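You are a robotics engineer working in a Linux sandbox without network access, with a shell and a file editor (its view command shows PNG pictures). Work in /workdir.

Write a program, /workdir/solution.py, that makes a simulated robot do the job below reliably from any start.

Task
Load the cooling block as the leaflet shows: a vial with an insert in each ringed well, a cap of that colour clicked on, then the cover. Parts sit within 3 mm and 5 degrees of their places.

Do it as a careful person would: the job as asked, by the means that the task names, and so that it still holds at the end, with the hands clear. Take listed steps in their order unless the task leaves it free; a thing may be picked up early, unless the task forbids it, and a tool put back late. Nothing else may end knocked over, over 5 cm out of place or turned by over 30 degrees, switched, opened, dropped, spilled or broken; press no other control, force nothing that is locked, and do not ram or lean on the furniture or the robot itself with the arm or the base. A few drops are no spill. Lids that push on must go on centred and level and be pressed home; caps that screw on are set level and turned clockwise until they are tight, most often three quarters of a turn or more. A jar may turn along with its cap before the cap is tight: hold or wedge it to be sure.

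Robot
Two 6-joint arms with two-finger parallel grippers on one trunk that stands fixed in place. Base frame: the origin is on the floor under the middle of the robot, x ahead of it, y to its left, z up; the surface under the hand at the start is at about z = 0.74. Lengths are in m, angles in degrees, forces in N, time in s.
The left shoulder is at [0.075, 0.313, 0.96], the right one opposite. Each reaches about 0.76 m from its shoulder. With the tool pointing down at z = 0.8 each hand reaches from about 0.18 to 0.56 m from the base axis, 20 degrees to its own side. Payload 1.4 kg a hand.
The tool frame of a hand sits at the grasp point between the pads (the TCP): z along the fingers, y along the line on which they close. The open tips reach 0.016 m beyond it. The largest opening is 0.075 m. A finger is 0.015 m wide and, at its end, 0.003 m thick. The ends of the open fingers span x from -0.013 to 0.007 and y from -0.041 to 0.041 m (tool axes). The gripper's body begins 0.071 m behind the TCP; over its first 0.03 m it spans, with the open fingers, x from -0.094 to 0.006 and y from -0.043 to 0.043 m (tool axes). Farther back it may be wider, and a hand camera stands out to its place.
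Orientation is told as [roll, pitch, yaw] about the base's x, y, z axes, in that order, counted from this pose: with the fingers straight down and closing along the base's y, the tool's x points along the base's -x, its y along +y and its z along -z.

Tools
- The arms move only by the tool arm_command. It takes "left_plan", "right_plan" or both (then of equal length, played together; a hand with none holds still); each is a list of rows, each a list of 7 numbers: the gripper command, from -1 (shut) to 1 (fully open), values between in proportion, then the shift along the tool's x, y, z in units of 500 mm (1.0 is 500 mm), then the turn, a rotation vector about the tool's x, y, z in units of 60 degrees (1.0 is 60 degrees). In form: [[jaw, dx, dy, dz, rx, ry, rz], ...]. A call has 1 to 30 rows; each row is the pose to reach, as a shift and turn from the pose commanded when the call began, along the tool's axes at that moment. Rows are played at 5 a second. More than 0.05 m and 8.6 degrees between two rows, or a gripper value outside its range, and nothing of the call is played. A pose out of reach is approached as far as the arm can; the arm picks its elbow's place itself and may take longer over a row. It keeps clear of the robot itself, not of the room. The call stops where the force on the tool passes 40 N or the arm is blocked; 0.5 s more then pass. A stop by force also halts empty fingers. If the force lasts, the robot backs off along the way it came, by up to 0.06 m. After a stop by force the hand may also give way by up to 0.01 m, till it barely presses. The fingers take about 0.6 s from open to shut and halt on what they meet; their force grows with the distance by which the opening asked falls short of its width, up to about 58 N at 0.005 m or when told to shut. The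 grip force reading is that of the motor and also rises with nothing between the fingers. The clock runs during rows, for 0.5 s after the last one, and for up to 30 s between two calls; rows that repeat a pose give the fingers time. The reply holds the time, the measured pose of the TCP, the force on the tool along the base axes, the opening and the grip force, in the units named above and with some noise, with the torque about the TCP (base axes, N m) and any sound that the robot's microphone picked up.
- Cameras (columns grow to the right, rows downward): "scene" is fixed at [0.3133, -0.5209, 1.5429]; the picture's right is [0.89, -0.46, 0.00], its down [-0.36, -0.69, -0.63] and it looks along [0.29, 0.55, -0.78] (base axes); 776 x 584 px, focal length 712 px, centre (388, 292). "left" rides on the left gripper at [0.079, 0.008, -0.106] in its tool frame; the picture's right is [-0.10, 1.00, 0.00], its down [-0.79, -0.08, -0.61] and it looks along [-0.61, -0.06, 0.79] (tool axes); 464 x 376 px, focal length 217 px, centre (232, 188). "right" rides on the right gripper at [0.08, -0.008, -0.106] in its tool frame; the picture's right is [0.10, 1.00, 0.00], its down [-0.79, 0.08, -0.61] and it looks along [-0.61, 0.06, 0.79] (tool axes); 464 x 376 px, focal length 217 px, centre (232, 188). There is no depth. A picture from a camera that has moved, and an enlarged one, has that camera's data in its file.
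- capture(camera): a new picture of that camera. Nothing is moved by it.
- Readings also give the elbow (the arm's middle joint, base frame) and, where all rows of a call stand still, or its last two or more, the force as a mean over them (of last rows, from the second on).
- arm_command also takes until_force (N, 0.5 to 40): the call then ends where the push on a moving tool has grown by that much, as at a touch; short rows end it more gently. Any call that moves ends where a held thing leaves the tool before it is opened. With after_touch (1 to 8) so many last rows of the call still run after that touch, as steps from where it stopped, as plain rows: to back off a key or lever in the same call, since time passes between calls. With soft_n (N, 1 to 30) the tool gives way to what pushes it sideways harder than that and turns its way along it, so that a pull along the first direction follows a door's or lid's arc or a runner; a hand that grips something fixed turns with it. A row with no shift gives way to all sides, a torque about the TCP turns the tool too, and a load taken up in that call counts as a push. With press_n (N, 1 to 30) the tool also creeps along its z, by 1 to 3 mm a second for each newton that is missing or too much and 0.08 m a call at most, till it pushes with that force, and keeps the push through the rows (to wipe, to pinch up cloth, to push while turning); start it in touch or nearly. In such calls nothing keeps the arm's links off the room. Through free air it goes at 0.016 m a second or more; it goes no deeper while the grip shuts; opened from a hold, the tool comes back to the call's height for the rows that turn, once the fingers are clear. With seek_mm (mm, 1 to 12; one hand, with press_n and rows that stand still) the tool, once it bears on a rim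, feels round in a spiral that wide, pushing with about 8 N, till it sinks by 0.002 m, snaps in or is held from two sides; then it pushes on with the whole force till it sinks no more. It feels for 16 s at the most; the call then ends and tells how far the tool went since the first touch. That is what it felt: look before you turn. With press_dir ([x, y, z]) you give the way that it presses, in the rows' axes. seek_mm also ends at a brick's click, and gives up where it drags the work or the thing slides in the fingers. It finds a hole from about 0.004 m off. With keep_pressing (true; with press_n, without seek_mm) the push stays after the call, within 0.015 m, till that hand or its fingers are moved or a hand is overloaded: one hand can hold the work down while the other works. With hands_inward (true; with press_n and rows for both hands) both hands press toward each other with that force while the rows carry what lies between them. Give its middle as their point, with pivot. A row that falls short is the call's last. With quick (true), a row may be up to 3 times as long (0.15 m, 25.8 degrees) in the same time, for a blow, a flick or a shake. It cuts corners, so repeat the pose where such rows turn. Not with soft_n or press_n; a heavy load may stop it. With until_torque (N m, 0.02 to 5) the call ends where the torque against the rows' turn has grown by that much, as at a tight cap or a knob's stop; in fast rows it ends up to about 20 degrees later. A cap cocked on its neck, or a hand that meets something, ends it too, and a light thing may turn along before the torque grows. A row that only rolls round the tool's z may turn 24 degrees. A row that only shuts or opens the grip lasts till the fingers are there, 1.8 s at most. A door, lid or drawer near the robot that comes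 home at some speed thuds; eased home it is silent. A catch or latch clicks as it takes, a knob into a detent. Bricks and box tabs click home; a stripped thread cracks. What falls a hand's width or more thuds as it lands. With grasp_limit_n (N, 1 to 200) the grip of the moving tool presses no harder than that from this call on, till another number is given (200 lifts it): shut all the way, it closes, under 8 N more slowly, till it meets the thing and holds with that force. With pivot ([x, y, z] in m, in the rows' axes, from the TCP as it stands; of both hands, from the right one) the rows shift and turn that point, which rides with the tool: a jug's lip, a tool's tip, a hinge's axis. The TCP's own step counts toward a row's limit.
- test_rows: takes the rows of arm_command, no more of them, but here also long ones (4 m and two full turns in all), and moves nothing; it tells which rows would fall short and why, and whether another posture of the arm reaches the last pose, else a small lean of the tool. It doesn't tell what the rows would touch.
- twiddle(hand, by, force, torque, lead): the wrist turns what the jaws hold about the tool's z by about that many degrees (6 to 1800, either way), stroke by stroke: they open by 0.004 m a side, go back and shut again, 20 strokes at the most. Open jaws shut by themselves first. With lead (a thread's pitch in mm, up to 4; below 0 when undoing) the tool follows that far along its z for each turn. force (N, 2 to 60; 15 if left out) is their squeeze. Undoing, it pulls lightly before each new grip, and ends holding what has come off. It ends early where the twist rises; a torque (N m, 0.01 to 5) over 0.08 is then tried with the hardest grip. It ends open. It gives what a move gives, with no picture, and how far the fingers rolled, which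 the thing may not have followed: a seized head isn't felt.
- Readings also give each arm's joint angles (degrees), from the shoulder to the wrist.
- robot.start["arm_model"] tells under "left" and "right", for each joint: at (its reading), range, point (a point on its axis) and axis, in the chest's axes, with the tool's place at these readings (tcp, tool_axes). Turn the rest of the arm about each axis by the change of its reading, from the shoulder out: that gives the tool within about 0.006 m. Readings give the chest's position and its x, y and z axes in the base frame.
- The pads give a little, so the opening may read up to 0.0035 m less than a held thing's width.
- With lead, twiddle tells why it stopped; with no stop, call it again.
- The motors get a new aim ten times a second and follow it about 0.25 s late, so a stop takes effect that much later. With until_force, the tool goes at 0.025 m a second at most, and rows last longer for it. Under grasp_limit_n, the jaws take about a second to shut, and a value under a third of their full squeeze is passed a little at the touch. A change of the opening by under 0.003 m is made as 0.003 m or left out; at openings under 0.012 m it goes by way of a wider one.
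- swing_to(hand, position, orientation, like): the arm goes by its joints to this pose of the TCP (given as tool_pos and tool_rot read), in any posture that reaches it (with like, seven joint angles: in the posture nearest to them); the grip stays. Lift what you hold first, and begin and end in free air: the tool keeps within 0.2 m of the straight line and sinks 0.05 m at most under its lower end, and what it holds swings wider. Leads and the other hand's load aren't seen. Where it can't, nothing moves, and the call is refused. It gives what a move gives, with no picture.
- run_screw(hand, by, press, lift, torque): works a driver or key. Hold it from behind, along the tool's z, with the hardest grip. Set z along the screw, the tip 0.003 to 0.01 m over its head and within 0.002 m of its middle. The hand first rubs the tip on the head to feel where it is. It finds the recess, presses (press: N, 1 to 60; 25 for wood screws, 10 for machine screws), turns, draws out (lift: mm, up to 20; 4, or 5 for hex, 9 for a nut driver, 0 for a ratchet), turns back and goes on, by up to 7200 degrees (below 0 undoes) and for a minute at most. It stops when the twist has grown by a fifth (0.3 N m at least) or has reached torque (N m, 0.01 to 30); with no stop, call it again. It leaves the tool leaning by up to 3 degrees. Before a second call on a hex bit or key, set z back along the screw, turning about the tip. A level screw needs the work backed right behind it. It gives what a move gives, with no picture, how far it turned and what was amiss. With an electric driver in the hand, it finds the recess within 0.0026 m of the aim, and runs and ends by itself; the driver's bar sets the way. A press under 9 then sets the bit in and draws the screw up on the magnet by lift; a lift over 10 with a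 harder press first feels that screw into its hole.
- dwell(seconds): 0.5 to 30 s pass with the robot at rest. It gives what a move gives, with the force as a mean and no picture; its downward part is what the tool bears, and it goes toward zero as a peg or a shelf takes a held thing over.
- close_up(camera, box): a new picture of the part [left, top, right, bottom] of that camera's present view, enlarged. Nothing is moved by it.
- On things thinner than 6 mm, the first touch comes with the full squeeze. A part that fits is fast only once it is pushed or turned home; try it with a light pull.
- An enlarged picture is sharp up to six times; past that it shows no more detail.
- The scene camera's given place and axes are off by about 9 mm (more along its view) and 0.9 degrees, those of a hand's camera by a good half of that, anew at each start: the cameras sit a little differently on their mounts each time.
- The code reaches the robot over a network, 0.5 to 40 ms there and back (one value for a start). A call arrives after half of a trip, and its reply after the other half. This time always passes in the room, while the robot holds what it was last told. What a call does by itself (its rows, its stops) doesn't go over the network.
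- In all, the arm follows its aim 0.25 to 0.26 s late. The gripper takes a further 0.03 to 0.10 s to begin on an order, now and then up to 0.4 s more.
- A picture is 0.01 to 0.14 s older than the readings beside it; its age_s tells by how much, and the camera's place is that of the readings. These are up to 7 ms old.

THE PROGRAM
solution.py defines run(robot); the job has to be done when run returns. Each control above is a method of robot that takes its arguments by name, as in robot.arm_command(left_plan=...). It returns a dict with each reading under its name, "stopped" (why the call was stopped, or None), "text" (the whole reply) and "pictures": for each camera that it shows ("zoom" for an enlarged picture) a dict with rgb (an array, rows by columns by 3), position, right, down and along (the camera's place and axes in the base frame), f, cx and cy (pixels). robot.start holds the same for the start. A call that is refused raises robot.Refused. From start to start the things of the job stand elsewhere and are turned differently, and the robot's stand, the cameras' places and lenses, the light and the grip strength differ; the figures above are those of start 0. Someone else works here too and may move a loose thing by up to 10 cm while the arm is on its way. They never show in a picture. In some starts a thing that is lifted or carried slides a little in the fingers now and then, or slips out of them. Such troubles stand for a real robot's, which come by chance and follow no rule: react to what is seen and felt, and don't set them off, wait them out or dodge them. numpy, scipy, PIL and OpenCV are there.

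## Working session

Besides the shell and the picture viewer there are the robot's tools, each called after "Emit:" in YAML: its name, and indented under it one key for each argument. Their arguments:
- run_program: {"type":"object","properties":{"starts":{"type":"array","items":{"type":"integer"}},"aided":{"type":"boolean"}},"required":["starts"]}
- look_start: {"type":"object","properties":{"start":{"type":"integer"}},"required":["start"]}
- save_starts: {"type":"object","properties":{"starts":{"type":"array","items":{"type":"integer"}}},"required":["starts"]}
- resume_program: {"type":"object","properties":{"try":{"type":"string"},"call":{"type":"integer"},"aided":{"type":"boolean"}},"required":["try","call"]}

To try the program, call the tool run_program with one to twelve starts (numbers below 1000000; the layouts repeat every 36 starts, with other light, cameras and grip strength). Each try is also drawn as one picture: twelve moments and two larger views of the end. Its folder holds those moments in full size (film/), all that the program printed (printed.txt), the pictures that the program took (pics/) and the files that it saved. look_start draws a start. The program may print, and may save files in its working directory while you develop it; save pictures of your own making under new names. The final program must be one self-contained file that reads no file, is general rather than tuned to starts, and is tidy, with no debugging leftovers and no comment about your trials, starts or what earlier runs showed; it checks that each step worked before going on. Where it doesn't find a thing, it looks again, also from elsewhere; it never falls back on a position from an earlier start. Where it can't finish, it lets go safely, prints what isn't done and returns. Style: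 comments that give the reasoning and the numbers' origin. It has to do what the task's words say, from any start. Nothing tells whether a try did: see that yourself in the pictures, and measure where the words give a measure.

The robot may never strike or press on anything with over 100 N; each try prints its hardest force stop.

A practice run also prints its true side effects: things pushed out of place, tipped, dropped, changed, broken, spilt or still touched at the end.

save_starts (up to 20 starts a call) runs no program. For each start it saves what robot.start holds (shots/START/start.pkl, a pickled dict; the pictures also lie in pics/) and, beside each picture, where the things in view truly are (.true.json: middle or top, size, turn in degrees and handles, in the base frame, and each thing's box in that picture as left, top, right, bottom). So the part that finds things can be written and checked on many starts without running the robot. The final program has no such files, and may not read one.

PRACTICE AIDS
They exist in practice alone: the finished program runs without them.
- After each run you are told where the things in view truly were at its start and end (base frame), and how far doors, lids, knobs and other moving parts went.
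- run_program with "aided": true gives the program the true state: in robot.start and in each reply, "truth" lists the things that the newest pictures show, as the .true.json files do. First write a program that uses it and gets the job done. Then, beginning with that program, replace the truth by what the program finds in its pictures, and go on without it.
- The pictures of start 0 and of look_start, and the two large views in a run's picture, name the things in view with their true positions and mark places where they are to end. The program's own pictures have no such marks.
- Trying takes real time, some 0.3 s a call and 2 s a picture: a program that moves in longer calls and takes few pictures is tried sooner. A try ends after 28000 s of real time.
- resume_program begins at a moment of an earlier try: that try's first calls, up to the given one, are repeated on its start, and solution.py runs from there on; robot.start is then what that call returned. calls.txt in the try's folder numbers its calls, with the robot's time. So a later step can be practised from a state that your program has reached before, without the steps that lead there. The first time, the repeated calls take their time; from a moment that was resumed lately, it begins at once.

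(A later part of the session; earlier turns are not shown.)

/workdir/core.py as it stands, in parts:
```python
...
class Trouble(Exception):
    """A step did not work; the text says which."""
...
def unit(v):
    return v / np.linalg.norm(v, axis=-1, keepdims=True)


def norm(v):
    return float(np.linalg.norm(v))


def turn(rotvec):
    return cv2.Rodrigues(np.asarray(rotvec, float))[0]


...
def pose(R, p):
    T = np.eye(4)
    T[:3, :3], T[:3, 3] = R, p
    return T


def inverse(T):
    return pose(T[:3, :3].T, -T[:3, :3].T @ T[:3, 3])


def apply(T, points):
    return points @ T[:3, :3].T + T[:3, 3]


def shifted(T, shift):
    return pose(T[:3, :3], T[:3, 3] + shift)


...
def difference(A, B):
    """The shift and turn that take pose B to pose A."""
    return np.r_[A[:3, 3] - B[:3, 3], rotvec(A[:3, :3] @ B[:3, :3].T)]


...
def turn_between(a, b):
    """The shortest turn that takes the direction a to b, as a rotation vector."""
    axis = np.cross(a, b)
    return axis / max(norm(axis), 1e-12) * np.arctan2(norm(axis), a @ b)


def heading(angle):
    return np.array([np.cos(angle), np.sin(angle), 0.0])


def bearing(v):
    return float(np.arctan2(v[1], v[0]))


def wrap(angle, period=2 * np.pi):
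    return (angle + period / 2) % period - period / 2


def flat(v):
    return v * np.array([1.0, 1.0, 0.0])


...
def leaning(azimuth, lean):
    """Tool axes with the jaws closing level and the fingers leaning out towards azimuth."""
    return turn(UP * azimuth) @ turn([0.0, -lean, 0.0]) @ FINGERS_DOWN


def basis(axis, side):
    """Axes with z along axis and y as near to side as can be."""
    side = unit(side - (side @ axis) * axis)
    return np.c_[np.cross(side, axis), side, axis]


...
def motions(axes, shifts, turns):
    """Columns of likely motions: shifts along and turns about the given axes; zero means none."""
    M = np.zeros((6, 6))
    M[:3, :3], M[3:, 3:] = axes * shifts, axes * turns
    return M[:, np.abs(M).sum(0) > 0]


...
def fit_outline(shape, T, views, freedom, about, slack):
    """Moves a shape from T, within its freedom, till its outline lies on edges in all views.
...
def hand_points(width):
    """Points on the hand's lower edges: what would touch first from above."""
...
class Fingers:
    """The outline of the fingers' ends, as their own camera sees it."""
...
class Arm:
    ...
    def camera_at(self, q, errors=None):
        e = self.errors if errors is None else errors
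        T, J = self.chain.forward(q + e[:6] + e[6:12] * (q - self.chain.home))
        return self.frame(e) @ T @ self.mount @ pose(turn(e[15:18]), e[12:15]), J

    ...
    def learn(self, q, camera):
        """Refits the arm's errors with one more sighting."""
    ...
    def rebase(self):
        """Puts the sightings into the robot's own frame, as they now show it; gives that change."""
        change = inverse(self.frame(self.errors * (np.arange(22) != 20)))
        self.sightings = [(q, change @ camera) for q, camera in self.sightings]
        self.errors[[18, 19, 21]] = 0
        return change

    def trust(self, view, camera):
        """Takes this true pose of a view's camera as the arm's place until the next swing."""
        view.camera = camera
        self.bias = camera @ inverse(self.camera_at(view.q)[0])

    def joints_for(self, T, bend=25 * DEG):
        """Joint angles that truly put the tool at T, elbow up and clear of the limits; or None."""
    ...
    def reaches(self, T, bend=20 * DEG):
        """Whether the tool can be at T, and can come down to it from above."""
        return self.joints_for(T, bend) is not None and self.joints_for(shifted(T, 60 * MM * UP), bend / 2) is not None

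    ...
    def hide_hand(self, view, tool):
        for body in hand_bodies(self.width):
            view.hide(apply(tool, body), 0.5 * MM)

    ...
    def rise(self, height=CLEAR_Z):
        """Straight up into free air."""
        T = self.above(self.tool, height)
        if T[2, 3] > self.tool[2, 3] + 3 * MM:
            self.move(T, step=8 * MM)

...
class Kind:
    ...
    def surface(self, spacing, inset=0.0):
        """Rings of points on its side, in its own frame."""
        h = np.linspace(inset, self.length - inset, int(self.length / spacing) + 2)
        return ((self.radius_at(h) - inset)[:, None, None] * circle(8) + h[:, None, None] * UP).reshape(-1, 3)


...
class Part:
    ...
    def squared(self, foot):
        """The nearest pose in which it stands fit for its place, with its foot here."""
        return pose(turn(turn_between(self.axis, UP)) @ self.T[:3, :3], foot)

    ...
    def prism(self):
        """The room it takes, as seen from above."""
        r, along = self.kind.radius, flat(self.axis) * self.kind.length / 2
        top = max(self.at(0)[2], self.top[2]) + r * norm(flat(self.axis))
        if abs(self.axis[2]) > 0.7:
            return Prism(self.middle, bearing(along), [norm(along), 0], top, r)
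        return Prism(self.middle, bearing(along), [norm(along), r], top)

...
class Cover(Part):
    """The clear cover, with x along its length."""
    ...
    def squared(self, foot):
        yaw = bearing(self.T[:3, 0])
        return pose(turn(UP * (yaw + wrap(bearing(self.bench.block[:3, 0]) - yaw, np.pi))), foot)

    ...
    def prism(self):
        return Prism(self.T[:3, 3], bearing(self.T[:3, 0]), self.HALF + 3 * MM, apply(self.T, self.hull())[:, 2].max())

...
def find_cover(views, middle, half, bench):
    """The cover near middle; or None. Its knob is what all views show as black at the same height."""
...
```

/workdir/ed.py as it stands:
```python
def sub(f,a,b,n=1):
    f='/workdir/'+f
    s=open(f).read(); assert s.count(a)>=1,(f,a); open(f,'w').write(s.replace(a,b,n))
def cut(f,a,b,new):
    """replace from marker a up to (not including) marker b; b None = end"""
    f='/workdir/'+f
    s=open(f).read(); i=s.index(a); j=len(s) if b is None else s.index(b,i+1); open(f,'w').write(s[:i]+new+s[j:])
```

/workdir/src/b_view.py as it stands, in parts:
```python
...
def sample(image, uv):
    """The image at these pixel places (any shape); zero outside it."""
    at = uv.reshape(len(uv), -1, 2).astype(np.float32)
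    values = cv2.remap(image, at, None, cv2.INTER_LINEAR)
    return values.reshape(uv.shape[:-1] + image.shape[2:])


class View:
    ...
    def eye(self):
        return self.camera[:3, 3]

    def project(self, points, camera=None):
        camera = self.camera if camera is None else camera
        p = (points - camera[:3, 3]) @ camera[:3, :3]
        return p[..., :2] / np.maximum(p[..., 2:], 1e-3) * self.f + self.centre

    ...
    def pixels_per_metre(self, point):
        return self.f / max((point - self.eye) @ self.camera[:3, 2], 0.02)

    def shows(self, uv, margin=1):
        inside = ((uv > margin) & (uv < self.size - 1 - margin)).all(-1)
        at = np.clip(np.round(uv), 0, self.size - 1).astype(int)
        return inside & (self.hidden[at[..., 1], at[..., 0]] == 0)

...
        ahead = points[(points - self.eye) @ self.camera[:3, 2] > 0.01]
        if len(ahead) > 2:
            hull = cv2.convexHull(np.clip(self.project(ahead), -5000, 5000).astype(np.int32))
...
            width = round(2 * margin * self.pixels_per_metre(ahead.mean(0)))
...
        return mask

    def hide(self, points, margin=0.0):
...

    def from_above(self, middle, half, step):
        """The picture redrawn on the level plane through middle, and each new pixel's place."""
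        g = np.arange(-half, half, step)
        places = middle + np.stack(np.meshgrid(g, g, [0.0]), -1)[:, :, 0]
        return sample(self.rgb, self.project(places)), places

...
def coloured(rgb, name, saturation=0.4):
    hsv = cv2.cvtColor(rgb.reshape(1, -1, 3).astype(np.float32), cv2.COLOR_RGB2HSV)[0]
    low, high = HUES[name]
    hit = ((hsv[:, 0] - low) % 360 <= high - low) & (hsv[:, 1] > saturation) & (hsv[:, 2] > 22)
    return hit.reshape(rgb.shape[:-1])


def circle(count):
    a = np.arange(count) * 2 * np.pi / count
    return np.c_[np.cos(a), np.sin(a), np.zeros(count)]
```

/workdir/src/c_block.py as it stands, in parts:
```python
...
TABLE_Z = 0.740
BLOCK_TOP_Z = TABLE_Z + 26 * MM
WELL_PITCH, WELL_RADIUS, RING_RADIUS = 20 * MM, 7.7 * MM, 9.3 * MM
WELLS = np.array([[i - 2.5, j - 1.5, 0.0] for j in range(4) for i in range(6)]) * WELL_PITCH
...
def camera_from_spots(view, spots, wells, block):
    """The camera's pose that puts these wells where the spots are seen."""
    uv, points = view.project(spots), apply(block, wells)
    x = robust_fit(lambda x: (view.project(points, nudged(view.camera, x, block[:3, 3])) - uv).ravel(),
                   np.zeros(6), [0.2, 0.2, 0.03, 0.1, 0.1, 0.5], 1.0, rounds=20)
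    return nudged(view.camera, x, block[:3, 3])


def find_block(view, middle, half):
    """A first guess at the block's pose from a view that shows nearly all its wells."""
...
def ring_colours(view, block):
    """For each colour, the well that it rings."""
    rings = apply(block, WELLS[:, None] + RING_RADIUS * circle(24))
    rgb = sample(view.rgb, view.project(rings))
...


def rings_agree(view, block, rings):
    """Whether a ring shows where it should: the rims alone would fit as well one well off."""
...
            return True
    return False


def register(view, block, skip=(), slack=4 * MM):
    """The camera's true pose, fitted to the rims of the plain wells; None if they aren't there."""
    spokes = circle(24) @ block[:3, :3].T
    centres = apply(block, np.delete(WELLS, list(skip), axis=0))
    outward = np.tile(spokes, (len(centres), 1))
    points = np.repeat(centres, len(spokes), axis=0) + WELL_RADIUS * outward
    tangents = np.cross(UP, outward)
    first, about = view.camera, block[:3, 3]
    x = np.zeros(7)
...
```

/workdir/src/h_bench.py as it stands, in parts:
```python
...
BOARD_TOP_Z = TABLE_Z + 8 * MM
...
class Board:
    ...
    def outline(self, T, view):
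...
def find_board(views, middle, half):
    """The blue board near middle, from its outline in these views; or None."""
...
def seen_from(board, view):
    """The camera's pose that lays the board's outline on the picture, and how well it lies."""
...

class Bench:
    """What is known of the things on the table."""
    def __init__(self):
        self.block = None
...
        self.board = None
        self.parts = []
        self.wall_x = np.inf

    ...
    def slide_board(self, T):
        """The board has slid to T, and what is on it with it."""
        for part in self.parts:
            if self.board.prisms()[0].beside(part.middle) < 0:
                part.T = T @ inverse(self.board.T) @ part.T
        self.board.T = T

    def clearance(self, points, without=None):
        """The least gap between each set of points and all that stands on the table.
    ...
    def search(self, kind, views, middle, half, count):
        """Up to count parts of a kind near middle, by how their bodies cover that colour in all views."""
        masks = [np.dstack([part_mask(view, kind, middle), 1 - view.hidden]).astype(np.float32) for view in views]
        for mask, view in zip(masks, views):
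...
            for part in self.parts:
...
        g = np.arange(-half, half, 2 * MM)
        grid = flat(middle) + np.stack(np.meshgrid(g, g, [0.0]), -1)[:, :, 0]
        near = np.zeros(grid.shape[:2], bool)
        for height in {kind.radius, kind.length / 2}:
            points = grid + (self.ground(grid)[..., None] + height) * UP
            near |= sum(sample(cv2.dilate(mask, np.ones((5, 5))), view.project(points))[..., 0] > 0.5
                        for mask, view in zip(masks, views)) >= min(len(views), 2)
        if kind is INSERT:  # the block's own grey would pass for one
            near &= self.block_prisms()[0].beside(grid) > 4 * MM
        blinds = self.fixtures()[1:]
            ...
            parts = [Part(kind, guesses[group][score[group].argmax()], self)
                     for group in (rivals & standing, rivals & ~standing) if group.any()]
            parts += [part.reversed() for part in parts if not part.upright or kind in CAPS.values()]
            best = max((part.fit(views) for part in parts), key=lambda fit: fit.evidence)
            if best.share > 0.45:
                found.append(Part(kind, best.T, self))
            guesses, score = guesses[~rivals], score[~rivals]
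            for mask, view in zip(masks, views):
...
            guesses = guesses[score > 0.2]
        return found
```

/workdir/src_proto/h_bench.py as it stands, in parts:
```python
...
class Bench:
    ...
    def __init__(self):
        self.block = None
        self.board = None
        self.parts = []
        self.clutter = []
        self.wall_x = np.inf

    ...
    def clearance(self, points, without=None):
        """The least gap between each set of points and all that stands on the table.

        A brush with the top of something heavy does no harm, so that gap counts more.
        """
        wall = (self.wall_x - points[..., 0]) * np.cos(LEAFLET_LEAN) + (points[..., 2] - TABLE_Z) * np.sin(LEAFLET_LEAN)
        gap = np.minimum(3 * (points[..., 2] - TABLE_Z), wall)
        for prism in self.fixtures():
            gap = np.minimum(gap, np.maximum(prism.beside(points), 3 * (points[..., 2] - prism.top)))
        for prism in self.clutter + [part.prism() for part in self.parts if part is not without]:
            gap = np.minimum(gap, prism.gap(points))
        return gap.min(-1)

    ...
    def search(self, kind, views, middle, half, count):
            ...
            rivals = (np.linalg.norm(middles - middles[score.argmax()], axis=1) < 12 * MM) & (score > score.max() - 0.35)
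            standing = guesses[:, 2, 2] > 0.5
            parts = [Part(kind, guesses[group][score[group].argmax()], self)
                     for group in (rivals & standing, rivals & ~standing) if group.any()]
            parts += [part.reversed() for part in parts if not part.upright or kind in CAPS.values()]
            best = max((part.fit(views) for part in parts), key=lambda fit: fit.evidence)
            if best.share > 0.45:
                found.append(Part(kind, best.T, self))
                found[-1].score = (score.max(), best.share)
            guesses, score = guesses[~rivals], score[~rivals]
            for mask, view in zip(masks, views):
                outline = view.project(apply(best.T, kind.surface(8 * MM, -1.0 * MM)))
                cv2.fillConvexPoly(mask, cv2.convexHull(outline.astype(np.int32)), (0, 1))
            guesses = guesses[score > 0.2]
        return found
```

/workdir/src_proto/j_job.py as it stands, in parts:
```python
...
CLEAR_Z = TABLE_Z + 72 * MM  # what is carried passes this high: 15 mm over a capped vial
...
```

View /workdir/runs/020_start64/film.png

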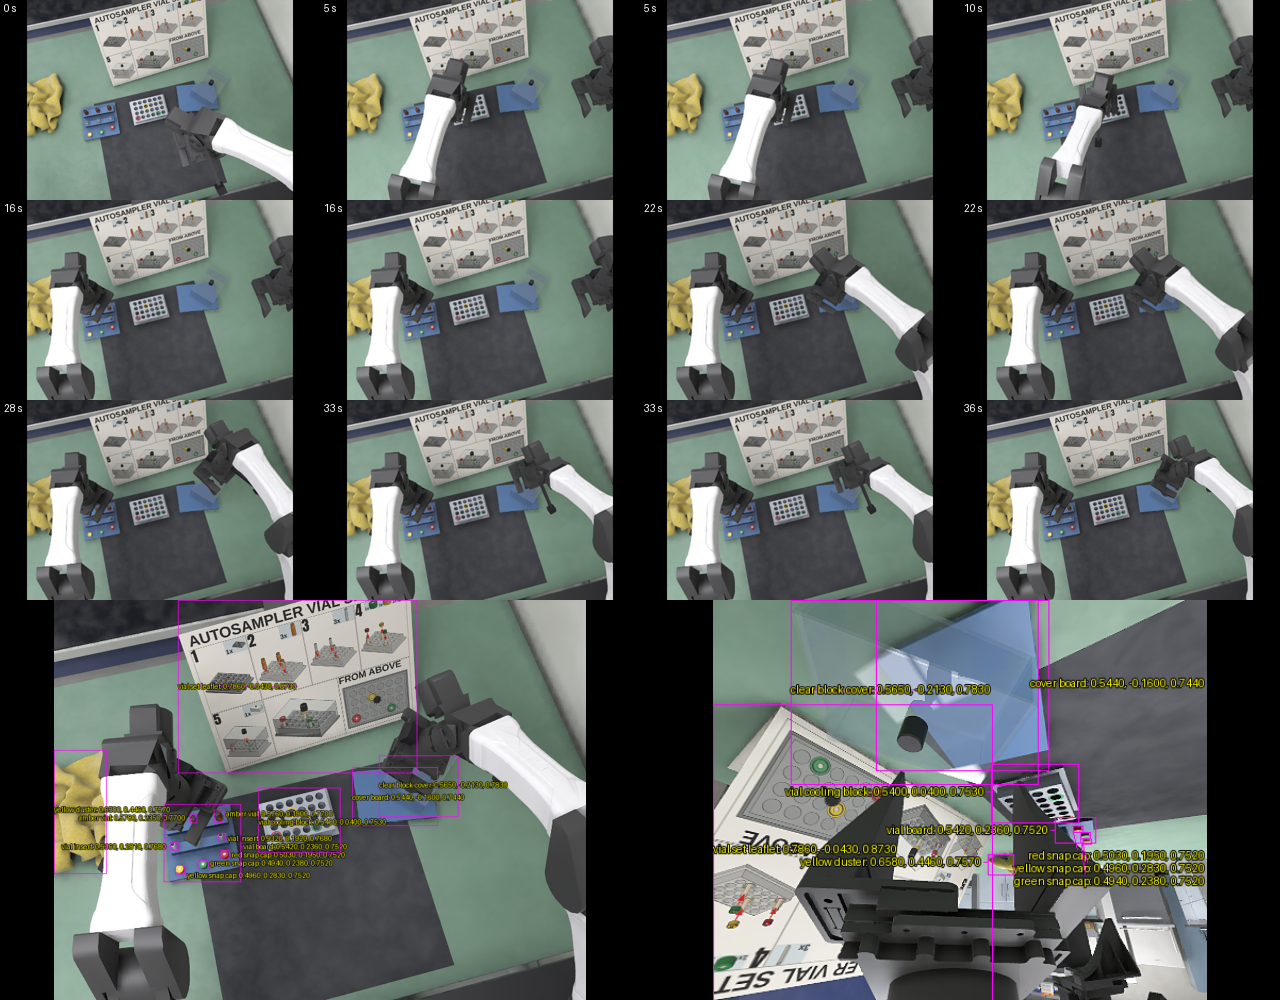

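```bash
cd /workdir
cat > src/i_grasps.py <<'E'

# ---------------------------------------------------------------- choosing grasps

# Spots between the pads (x, z in mm) to lay on a part's axis, and what speaks against each.
# The last two lie near the tip's corners, for thin parts that lie on the table.
PAD_SPOTS = {(1, 13): 0.0, (3.5, 13): 1.0, (0, 10): 1.5, (-4, 14): 1.0, (3, 14): 1.5}
# At about 28 degrees of lean the fingers are narrowest about a standing part, the camera sees
# its foot and the arm reaches the far wells. Beyond the limits the hand's body meets the table.
BEST_LEAN, LEAST_LEAN, MOST_LEAN = 28 * DEG, -47 * DEG, 56 * DEG


def lean_of(tool):
    return np.arctan2(tool[:3, 2] @ np.cross(tool[:3, 1], UP), -tool[2, 2])


def azimuth_of(tool):
    return bearing(tool[:3, 1]) - np.pi / 2


def holding(grip, axis, foot, azimuth):
    """The tool's pose, turned towards azimuth, that gives a held part this axis and foot."""
    R = basis(axis, heading(azimuth + np.pi / 2)) @ basis(grip[:3, 2], np.array([0.0, 1.0, 0.0])).T
    return pose(R, foot - R @ grip[:3, 3])


class Grasp:
    """A way to take a part: the hand's azimuth and lean, the jaws' spare opening, and the spot on the pads."""

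    def __init__(self, part, azimuth, lean, spare, spot, cost):
        self.part, self.axes, self.cost = part, leaning(azimuth, lean), cost
        self.opening = 2 * part.kind.radius + spare
        self.pad = np.array([spot[0], 0, spot[1]]) * MM

    @property
    def tool(self):
        """The tool's pose, with the jaws square to the part as it is now known to be."""
        axis, side = self.part.axis, self.axes[:, 1]
        R = turn(turn_between(side, unit(side - (side @ axis) * axis))) @ self.axes
        return pose(R, self.part.at(self.part.kind.grip_height) - R @ self.pad)

    @property
    def grip(self):
        return inverse(self.tool) @ self.part.T

    def gap(self):
        return self.part.bench.clearance(apply(self.tool, hand_points(self.opening)), without=self.part)


def grasps_for(arm, part):
    """The grasps on a part that keep clear of everything else."""
    natural = bearing(part.middle - arm.shoulder)
    if abs(part.axis[2]) > 0.7:
        leans = (20, 24, 28, 32, 36, 40) if part.axis[2] > 0 else (-42, -35, 35, 45)
        ways, spots = [(swing * DEG, lean * DEG) for swing in range(-100, 101, 10) for lean in leans], list(PAD_SPOTS)[:2]
    else:  # the jaws must close across it
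        swings = [wrap(bearing(part.axis) + back - natural) for back in (0, np.pi)]
        ways = [(swing, lean * DEG) for swing in swings for lean in (-42, -35, -20, 0, 20, 28, 35, 40, 45) if abs(swing) < 112 * DEG]
        spots = list(PAD_SPOTS)
    grasps = []
    for spare in (10, 6):
        some = [Grasp(part, natural + swing, lean, spare * MM, spot,
                      abs(swing) / (60 * DEG) + abs(lean - BEST_LEAN) / (12 * DEG) + (10 - spare) / 3 + PAD_SPOTS[spot])
                for swing, lean in ways for spot in spots]
        hand = hand_points(2 * part.kind.radius + spare * MM)
        for grasp, gap in zip(some, part.bench.clearance(np.array([apply(g.tool, hand) for g in some]), without=part)):
            grasp.cost -= min(gap, 4.5 * MM) / MM  # the arm's scatter is about 1 mm
            if gap > 0:
                grasps.append(grasp)
    return grasps


def depth_for(part, tool, grip):
    """How far a held part can go in before the fingertips meet the rim."""
    if part.kind not in (VIAL, INSERT):
        return part.kind.depth
    tips = apply(tool, hand_points(2 * part.kind.radius))[:, 2].min()
    return min(part.kind.depth, tips - (tool @ grip)[2, 3] - 1.5 * MM)


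def way_in(arm, part, grip, mouth, host, bend):
    """A pose of the tool that holds the part at its place's mouth, and can take it in from there; or None.

    The hand keeps near the arm's own direction, which leaves room for the other hand to watch.
    """
    natural = bearing(mouth - arm.shoulder)
    if part.kind is COVER:
        seat = part.squared(mouth)
        tools = [seat @ pose(turn(UP * half), 0 * UP) @ inverse(grip) for half in (0, np.pi)]
        tools = [T for T in tools if abs(wrap(azimuth_of(T) - natural)) < 45 * DEG]
    else:
        tools = [holding(grip, UP, mouth, natural + swing * DEG) for swing in (5, -5, 15, -15, -30, -45, -60)]
    for T in tools:
        if not 12 * DEG < lean_of(T) < MOST_LEAN:
            return None
        depth = depth_for(part, T, grip)
        hand = apply(shifted(T, -depth * UP), hand_points(2 * part.kind.radius + 8 * MM))
        if depth > 0.4 * part.kind.depth and part.bench.clearance(hand, without=(part, host)) > 2 * MM and arm.reaches(T, bend):
            return T
    return None


def ways_down(arm, part, grip, spot):
    """Poses of the tool that set a held part down at a spot: those that stand it up, and those that lay it across.

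    It may be let go at a slant from which it rights itself. Lying across the arm's direction
    it can then be taken from either end.
    """
    kind, natural = part.kind, bearing(spot - arm.shoulder)
    if kind is COVER:
        yield 0, pose(part.squared(spot)[:3, :3], spot) @ inverse(grip)
        return
    swings = [natural + swing * DEG for swing in (0, -30, 30, -60, 60, -85, 85)]
    goals = [(0, azimuth, np.pi / 2 + share * kind.topples_at) for share in (0, 0.2, -0.2, 0.4, -0.4) for azimuth in swings
             if kind.topples_at > 10 * DEG]
    goals += [(1, azimuth, end + slant * DEG) for slant in (0, 10, -10) for azimuth in swings[-2:] for end in (0, np.pi)]
    for rank, azimuth, elevation in goals:
        T = holding(grip, np.cos(elevation) * heading(azimuth) + np.sin(elevation) * UP, spot, azimuth)
        if LEAST_LEAN < lean_of(T) < MOST_LEAN:
            body = apply(T @ grip, part.hull())
            yield rank, shifted(T, spot - flat(body.mean(0)) - body[:, 2].min() * UP)


def way_down(arm, part, grip, spots, worst=1):
    """The first of these ways, up to this rank, that is in reach and keeps clear of other things; or None."""
    hand = hand_points(2 * part.kind.radius + 10 * MM)
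    for rank, T in sorted((way for spot in spots for way in ways_down(arm, part, grip, spot)), key=lambda way: way[0]):
        points = np.r_[apply(T, hand) + 2 * MM * UP, apply(T @ grip, part.hull()) + 4 * MM * UP]
        if rank <= worst and points[:, 2].min() > TABLE_Z and \
                part.bench.clearance(points + 4 * MM * UP, without=part) > 10 * MM and arm.reaches(T):
            return T
    return None
E
cat > e3.py <<'E'
from ed import sub,cut
sub('src/h_bench.py','''        self.clutter = []
''','')
sub('src/h_bench.py','''        for prism in self.clutter + [part.prism() for part in self.parts if part is not without]:
            gap = np.minimum(gap, prism.gap(points))''','''        for part in self.parts:
            if part not in (without if isinstance(without, tuple) else (without,)):
                gap = np.minimum(gap, part.prism().gap(points))''')
sub('src/h_bench.py','''        g = np.arange(-half, half, 2 * MM)
        grid = flat(middle)''','''        for mask, view in zip(masks, views):
            for ring in apply(self.block, WELLS[list(self.rings.values()), None] + 12 * MM * circle(12)):
                mask[..., 0] *= kind is VIAL or 1 - view.shadow(ring)  # a ring would pass for a cap
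            for part in self.parts:
                mask[..., 0] *= part.kind is not kind or 1 - view.shadow(apply(part.T, kind.surface(8 * MM, -1.5 * MM)))
        g = np.arange(-half, half, 2 * MM)
        grid = flat(middle)''')
sub('src/h_bench.py','''                outline = view.project(apply(best.T, kind.surface(8 * MM, -1.0 * MM)))
                cv2.fillConvexPoly(mask, cv2.convexHull(outline.astype(np.int32)), (0, 1))
''','''                mask[..., 0] *= 1 - view.shadow(apply(best.T, kind.surface(8 * MM, -1.0 * MM)))
''')
sub('src/h_bench.py','''                found[-1].score = (score.max(), best.share)
''','')
sub('src/h_bench.py','''        self.block = None
''','''        self.block = None
        self.rings = {}  # for each colour, the number of the well that it rings
''')
cut('src/b_view.py','    def hide(self','    def from_above','''    def shadow(self, points, margin=0.0):
        """The mask of what a convex body, given by its corners, covers in this picture."""
        mask = np.zeros_like(self.hidden)
        ahead = points[(points - self.eye) @ self.camera[:3, 2] > 0.01]
        if len(ahead) > 2:
            hull = cv2.convexHull(np.clip(self.project(ahead), -5000, 5000).astype(np.int32))
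            cv2.fillConvexPoly(mask, hull, 1)
            width = round(2 * margin * self.pixels_per_metre(ahead.mean(0)))
            cv2.polylines(mask, [hull], True, 1, max(width, 1))
        return mask

    def hide(self, points, margin=0.0):
        self.hidden = self.hidden | self.shadow(points, margin)

''')
cut('src/c_block.py','def rings_agree','def register','''def rings_agree(view, block, rings):
    """Whether a ring shows where it should: the rims alone would fit as well one well off."""
    for colour, well in rings.items():
        uv = view.project(apply(block, WELLS[well] + RING_RADIUS * circle(36)))
        seen = view.shows(uv)
        if seen.sum() > 8 and coloured(sample(view.rgb, uv), colour, 0.22)[seen].mean() > 0.45:
            return True
    return False


''')
E
python e3.py
git_rm=1; mv src/j_job.py src_proto/j_job_old.py
cat > src/j_lookout.py <<'E'

# ---------------------------------------------------------------- finding things

class Lookout:
    """The two hands as cameras, and what they have found."""

    def __init__(self, robot):
        self.robot = robot
        self.left, self.right = Arm(robot, "left"), Arm(robot, "right")
        self.bench = Bench()
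        self.loaded = {}  # for each colour, the parts that are in its well, from the bottom up
        self.watcher = None  # the arm that is parked to watch the block

    def log(self, *a):
        pass

    def other(self, arm):
        return self.right if arm is self.left else self.left

    def beside_block(self, x, y):
        return flat(self.bench.block[:3, 3]) + [x, y, TABLE_Z]

    # -- placing the cameras

    def visit(self, arm, point, swing, lean):
        """Swings the TCP to a point, turned by swing from the arm's own direction and leaning as the reach needs."""
        for more in (0, 5, 10, 15, 20):
            T = pose(leaning(bearing(point - arm.shoulder) + swing * DEG, (lean + more) * DEG), point)
            if arm.joints_for(T) is not None:
                self.make_room(arm, T)
                try:
                    self.leave_for(arm, T)
                    return True
                except self.robot.Refused:
                    break
        return False

    def leave_for(self, arm, T):
        if arm is self.watcher:
            self.watcher = None
        arm.rise(CLEAR_Z + 15 * MM)  # a swing may sink a little on its way
        arm.swing(T)

    def park(self, arm):
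        """High up before its own shoulder, out of the way."""
        self.leave_for(arm, pose(leaning(0, 0), [0.36, 1.1 * arm.shoulder[1], 0.98]))

    def make_room(self, arm, T):
        """Parks the other hand if this one would come near it at T."""
        hand = hand_points(FULL_OPENING)[::6]
        if np.linalg.norm(apply(T, hand)[:, None] - apply(self.other(arm).tool, hand), axis=2).min() < 70 * MM:
            self.park(self.other(arm))

    def watch(self, arm):
        """Parks a hand low beside the block, where it sees the wells from another side than the working hand."""
        if self.watcher is not arm:
            side = np.sign(arm.shoulder[1])
            T = pose(leaning(-side * 35 * DEG, 33 * DEG), self.beside_block(-0.153, side * 0.116) + 0.106 * UP)
            self.make_room(arm, T)
            self.leave_for(arm, T)
            self.sight(arm)
            self.watcher = arm

    def views_of(self, arm, middle, half):
        """Pictures of a place from three sides."""
        ahead = heading(bearing(middle - arm.shoulder))
        views = []
        for side in (0, -1, 1):
            point = middle + 0.17 * UP - 0.02 * ahead + side * 0.06 * np.cross(UP, ahead)
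            if self.visit(arm, point, -25 * side, 3) or self.visit(arm, point - 0.06 * ahead, -20 * side, 10):
                views.append(self.look(arm, middle, half))
        return views

    def look(self, arm, point, half):
        """A close-up in which what either hand covers is marked as hidden."""
        view = arm.look(point, half)
        self.other(arm).hide_hand(view, self.other(arm).tool)
        return view

    # -- the block and the arms' errors

    def spot_block(self, arm, about):
        """Looks down from high up till the block's wells and its three rings show.

        Gives its pose and rings, and the view with the camera's pose as that block shows it.
        """
        side = np.sign(arm.shoulder[1])
        for x, y in ((-0.07, 0.12), (-0.09, 0.0), (-0.05, 0.22), (-0.15, 0.05)):
            point = np.array([about[0] + x, about[1] + side * y, 0.95])
            for across in (-0.12, 0.0, -0.24) if self.visit(arm, point, 5 * side, 5) else ():
                middle = np.array([point[0] + 0.08, point[1] + side * across, BLOCK_TOP_Z])
                view = self.look(arm, middle, 0.16)
                found = find_block(view, middle, 0.16)
                if found:
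                    block, spots, wells = found
                    arm.trust(view, camera_from_spots(view, spots, wells, block))
                    view = self.look(arm, block[:3, 3], 0.09)
                    camera = register(view, block, slack=6 * MM)
                    if camera is not None:
                        view.camera = camera
                        rings = ring_colours(view, block)
                        if len(set(rings.values())) == 3:
                            return block, rings, view
                    arm.bias = np.eye(4)
        raise Trouble("the block with its three rings wasn't found")

    def sight(self, arm):
        """One sighting of the block for the arm's error model; tells whether there was one."""
        block, rings = self.bench.block, self.bench.rings
        for half in (0.09, 0.13) if arm.sightings else (0.13, 0.1, 0.17):
            view = self.look(arm, block[:3, 3], half)
            found = find_block(view, block[:3, 3], 0.16) if len(arm.sightings) < 4 else None
            if found:  # the model may still miss by more than a well's pitch
                view.camera = camera_from_spots(view, found[1], found[2] * np.sign(found[0][:3, 0] @ block[:3, 0]), block)
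            view.camera = self.registered(view, 6 * MM)
            if view.camera is not None:
                arm.learn(view.q, view.camera)
                return True
        self.log("no sighting", arm.side)
        return False

    def registered(self, view, slack):
        """The true pose of a view's camera as the block shows it; None if the block doesn't show where it should."""
        bench, first, hidden = self.bench, view.camera, view.hidden
        for part in bench.parts + [arm.held for arm in (self.left, self.right) if arm.held]:
            if part.kind is not COVER:
                view.hide(apply(part.T, part.hull()), 1.0 * MM)
        view.camera = camera = register(view, bench.block, bench.rings.values(), slack)
        agree = camera is not None and rings_agree(view, bench.block, bench.rings)
        view.camera, view.hidden = first, hidden
        return camera if agree else None

    def find_fingers(self, arm):
        """Finds where the fingertips truly are before the camera; tells whether they showed."""
        view = arm.look(apply(arm.tool, np.array([0, 0, 8 * MM])), 0.052)
        view.camera, view.hidden[:] = arm.mount, 0
        freedom = motions(np.eye(3), [5 * MM] * 3, [0, 0, 0.4 * DEG])
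        fit = fit_outline(Fingers(arm.width), np.eye(4), [view], freedom, np.zeros(3), 11 * MM)
        self.log("fingers", arm.side, fit.share, difference(fit.T, np.eye(4)) * 1000)
        if fit.share > 0.7:
            arm.seat = inverse(fit.T) @ arm.mount
        return fit.share > 0.7

    def calibrate(self, arm, stances):
        """Shows the arm the block from several stances, coming lower as its errors become known."""
        fingers = False
        for offset, swing, lean in stances:
            point = self.bench.block[:3, 3] + offset
            point[2] = max(point[2], 0.93 - 0.04 * len(arm.sightings))
            if self.visit(arm, point, swing, lean):
                self.sight(arm)
                fingers = fingers or (lean > 20 and self.find_fingers(arm))  # leaning, they show against the leaflet
        if len(arm.sightings) < 3 or not fingers:
            raise Trouble(f"the {arm.side} hand's true place couldn't be measured")

    def get_bearings(self):
        """Finds the block, and measures both arms against it."""
        bench = self.bench
        for arm in (self.right, self.left):
            arm.sightings, arm.errors = [], 0 * arm.errors
        self.park(self.right)
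        bench.block, bench.rings, view = self.spot_block(self.left, (0.51, 0.0))  # the middle of what both arms reach
        self.left.learn(view.q, view.camera)
        self.calibrate(self.left, [((-0.05, 0.06, 0.12), 0, 20), ((-0.03, 0, 0.08), -15, 32), ((-0.03, 0.03, 0.08), 25, 28),
                                   ((-0.18, 0.12, 0.08), 0, 20), ((0, 0.22, 0.08), -45, 25), ((-0.05, 0.2, 0.16), -25, 5)])
        bench.block = self.left.rebase() @ bench.block
        bench.wall_x = bench.block[0, 3] + 0.095
        self.log("block", bench.block[:3, 3] * 1000, bearing(bench.block[:3, 0]) / DEG, len(self.left.sightings))
        self.calibrate(self.right, [((-0.1, -0.1, 0.18), 0, 10), ((-0.08, -0.07, 0.13), 0, 25), ((-0.05, -0.17, 0.14), 25, 10),
                                    ((-0.03, 0, 0.1), -15, 34), ((-0.08, -0.05, 0.1), 20, 30)])

    def follow_block(self, arm):
        """Makes sure of the block's place; if it has been moved, what stands in it has gone with it."""
        bench = self.bench
        self.watcher = None
        self.watch(arm)
        if self.registered(self.look(arm, bench.block[:3, 3], 0.09), 3 * MM) is not None:
            return
        block, rings, view = self.spot_block(arm, bench.block[:3, 3])
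        block = arm.camera_at(view.q)[0] @ inverse(view.camera) @ block
        turned = 0 if rings == bench.rings else np.pi  # its frame may have come out the other way round
        block = pose(turn(UP * (bearing(block[:3, 0]) + turned)), flat(block[:3, 3]) + BLOCK_TOP_Z * UP)
        self.log("block moved", difference(block, bench.block) * 1000)
        for part in sum(self.loaded.values(), []):
            part.T = block @ inverse(bench.block) @ part.T
        bench.block, arm.bias = block, np.eye(4)

    def look_both(self, arm, point, half):
        """Close-ups of a point over the block from both hands, each placed by the wells that it shows."""
        views, placed = [], 0
        for camera_arm in (arm, self.other(arm)):
            view = self.look(camera_arm, point, half)
            camera = self.registered(view, 3 * MM)
            if camera is None:
                camera = self.registered(view, 7 * MM)
            if camera is not None:
                camera_arm.trust(view, camera)
                placed += 1
            else:
                self.log("no registration", camera_arm.side)
            views.append(view)
        if not placed:
            raise Trouble("the block isn't where it was")
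        return views

    # -- the loose things

    def loose(self, kind):
        return [part for part in self.bench.parts if part.kind is kind and part not in sum(self.loaded.values(), [])]

    def anchor(self, arm, view):
        """Finds the board in a view, and tells whether it showed.

        A level shift counts as the board's own, since it slides easily; a change of height or tilt is the arm's error.
        """
        bench = self.bench
        if not bench.board:
            return False
        freedom = motions(np.eye(3), [2.5 * MM, 2.5 * MM, 0.8 * MM], [0.25 * DEG, 0.25 * DEG, 1.2 * DEG])
        fit = fit_outline(bench.board, bench.board.T, [view], freedom, bench.board.T[:3, 3], 7 * MM)
        self.log("board", fit.share, fit.visible, difference(fit.T, bench.board.T) * 1000)
        if fit.share < 0.5 or fit.agree.sum() < 40:
            return False
        level = pose(turn(UP * bearing(fit.T[:3, 0])), flat(fit.T[:3, 3]) + BOARD_TOP_Z * UP)
        arm.trust(view, level @ inverse(fit.T) @ view.camera)
        bench.slide_board(level)
        return True

    def survey(self, middle):
        """Looks at the table round middle, and notes anew the board and the small parts that are there."""
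        bench, half = self.bench, 0.15
        views = self.views_of(self.left, middle, half + 0.02)
        if not views:
            return
        board = find_board(views, middle, half + 0.01)
        bench.board = board or bench.board
        for view in views:
            camera, share = seen_from(board, view) if board else (None, 0)
            camera = camera if share > 0.5 else self.registered(view, 5 * MM)
            view.camera = view.camera if camera is None else camera
        for kind, count in STOCK.items():
            for part in self.loose(kind):
                if np.abs(part.middle - middle)[:2].max() < half - 0.02:
                    bench.parts.remove(part)
            missing = count - sum(part.kind is kind for part in bench.parts)
            bench.parts += bench.search(kind, views, middle, half, missing) if missing > 0 else []
        self.log("survey", middle, bool(board), [(p.kind.name, round(p.axis[2], 1), p.middle.round(3).tolist())
                                                 for kind in STOCK for p in self.loose(kind)])

    def survey_for_cover(self, middle):
        views = self.views_of(self.right, middle + 0.04 * UP, 0.19)
        cover = find_cover(views, middle, 0.17, self.bench) if views else None
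        self.bench.parts += [cover] if cover else []
        self.log("cover", middle, cover and (cover.T[:3, 3] * 1000, bearing(cover.T[:3, 0]) / DEG, np.arccos(cover.axis[2]) / DEG))

    def find(self, kind, last_seen=None):
        """The loose parts of a kind. If none is known, the table is searched from the likeliest place outwards."""
        side = -1 if kind is COVER else 1  # the small parts are laid out to the block's left, the cover to its right
        places = [self.beside_block(x, side * y) for x, y in
                  ((0, 0.2), (0, 0), (-0.18, 0.12), (-0.05, 0.34), (-0.18, -0.1), (-0.18, 0.34), (0, -0.15))]
        for middle in ([] if last_seen is None else [flat(last_seen) + TABLE_Z * UP]) + places:
            if self.loose(kind):
                break
            (self.survey_for_cover if kind is COVER else self.survey)(middle)
        if not self.loose(kind):
            raise Trouble(f"no {kind.name} was found")
        return self.loose(kind)
E
```

```text
(no output)
```

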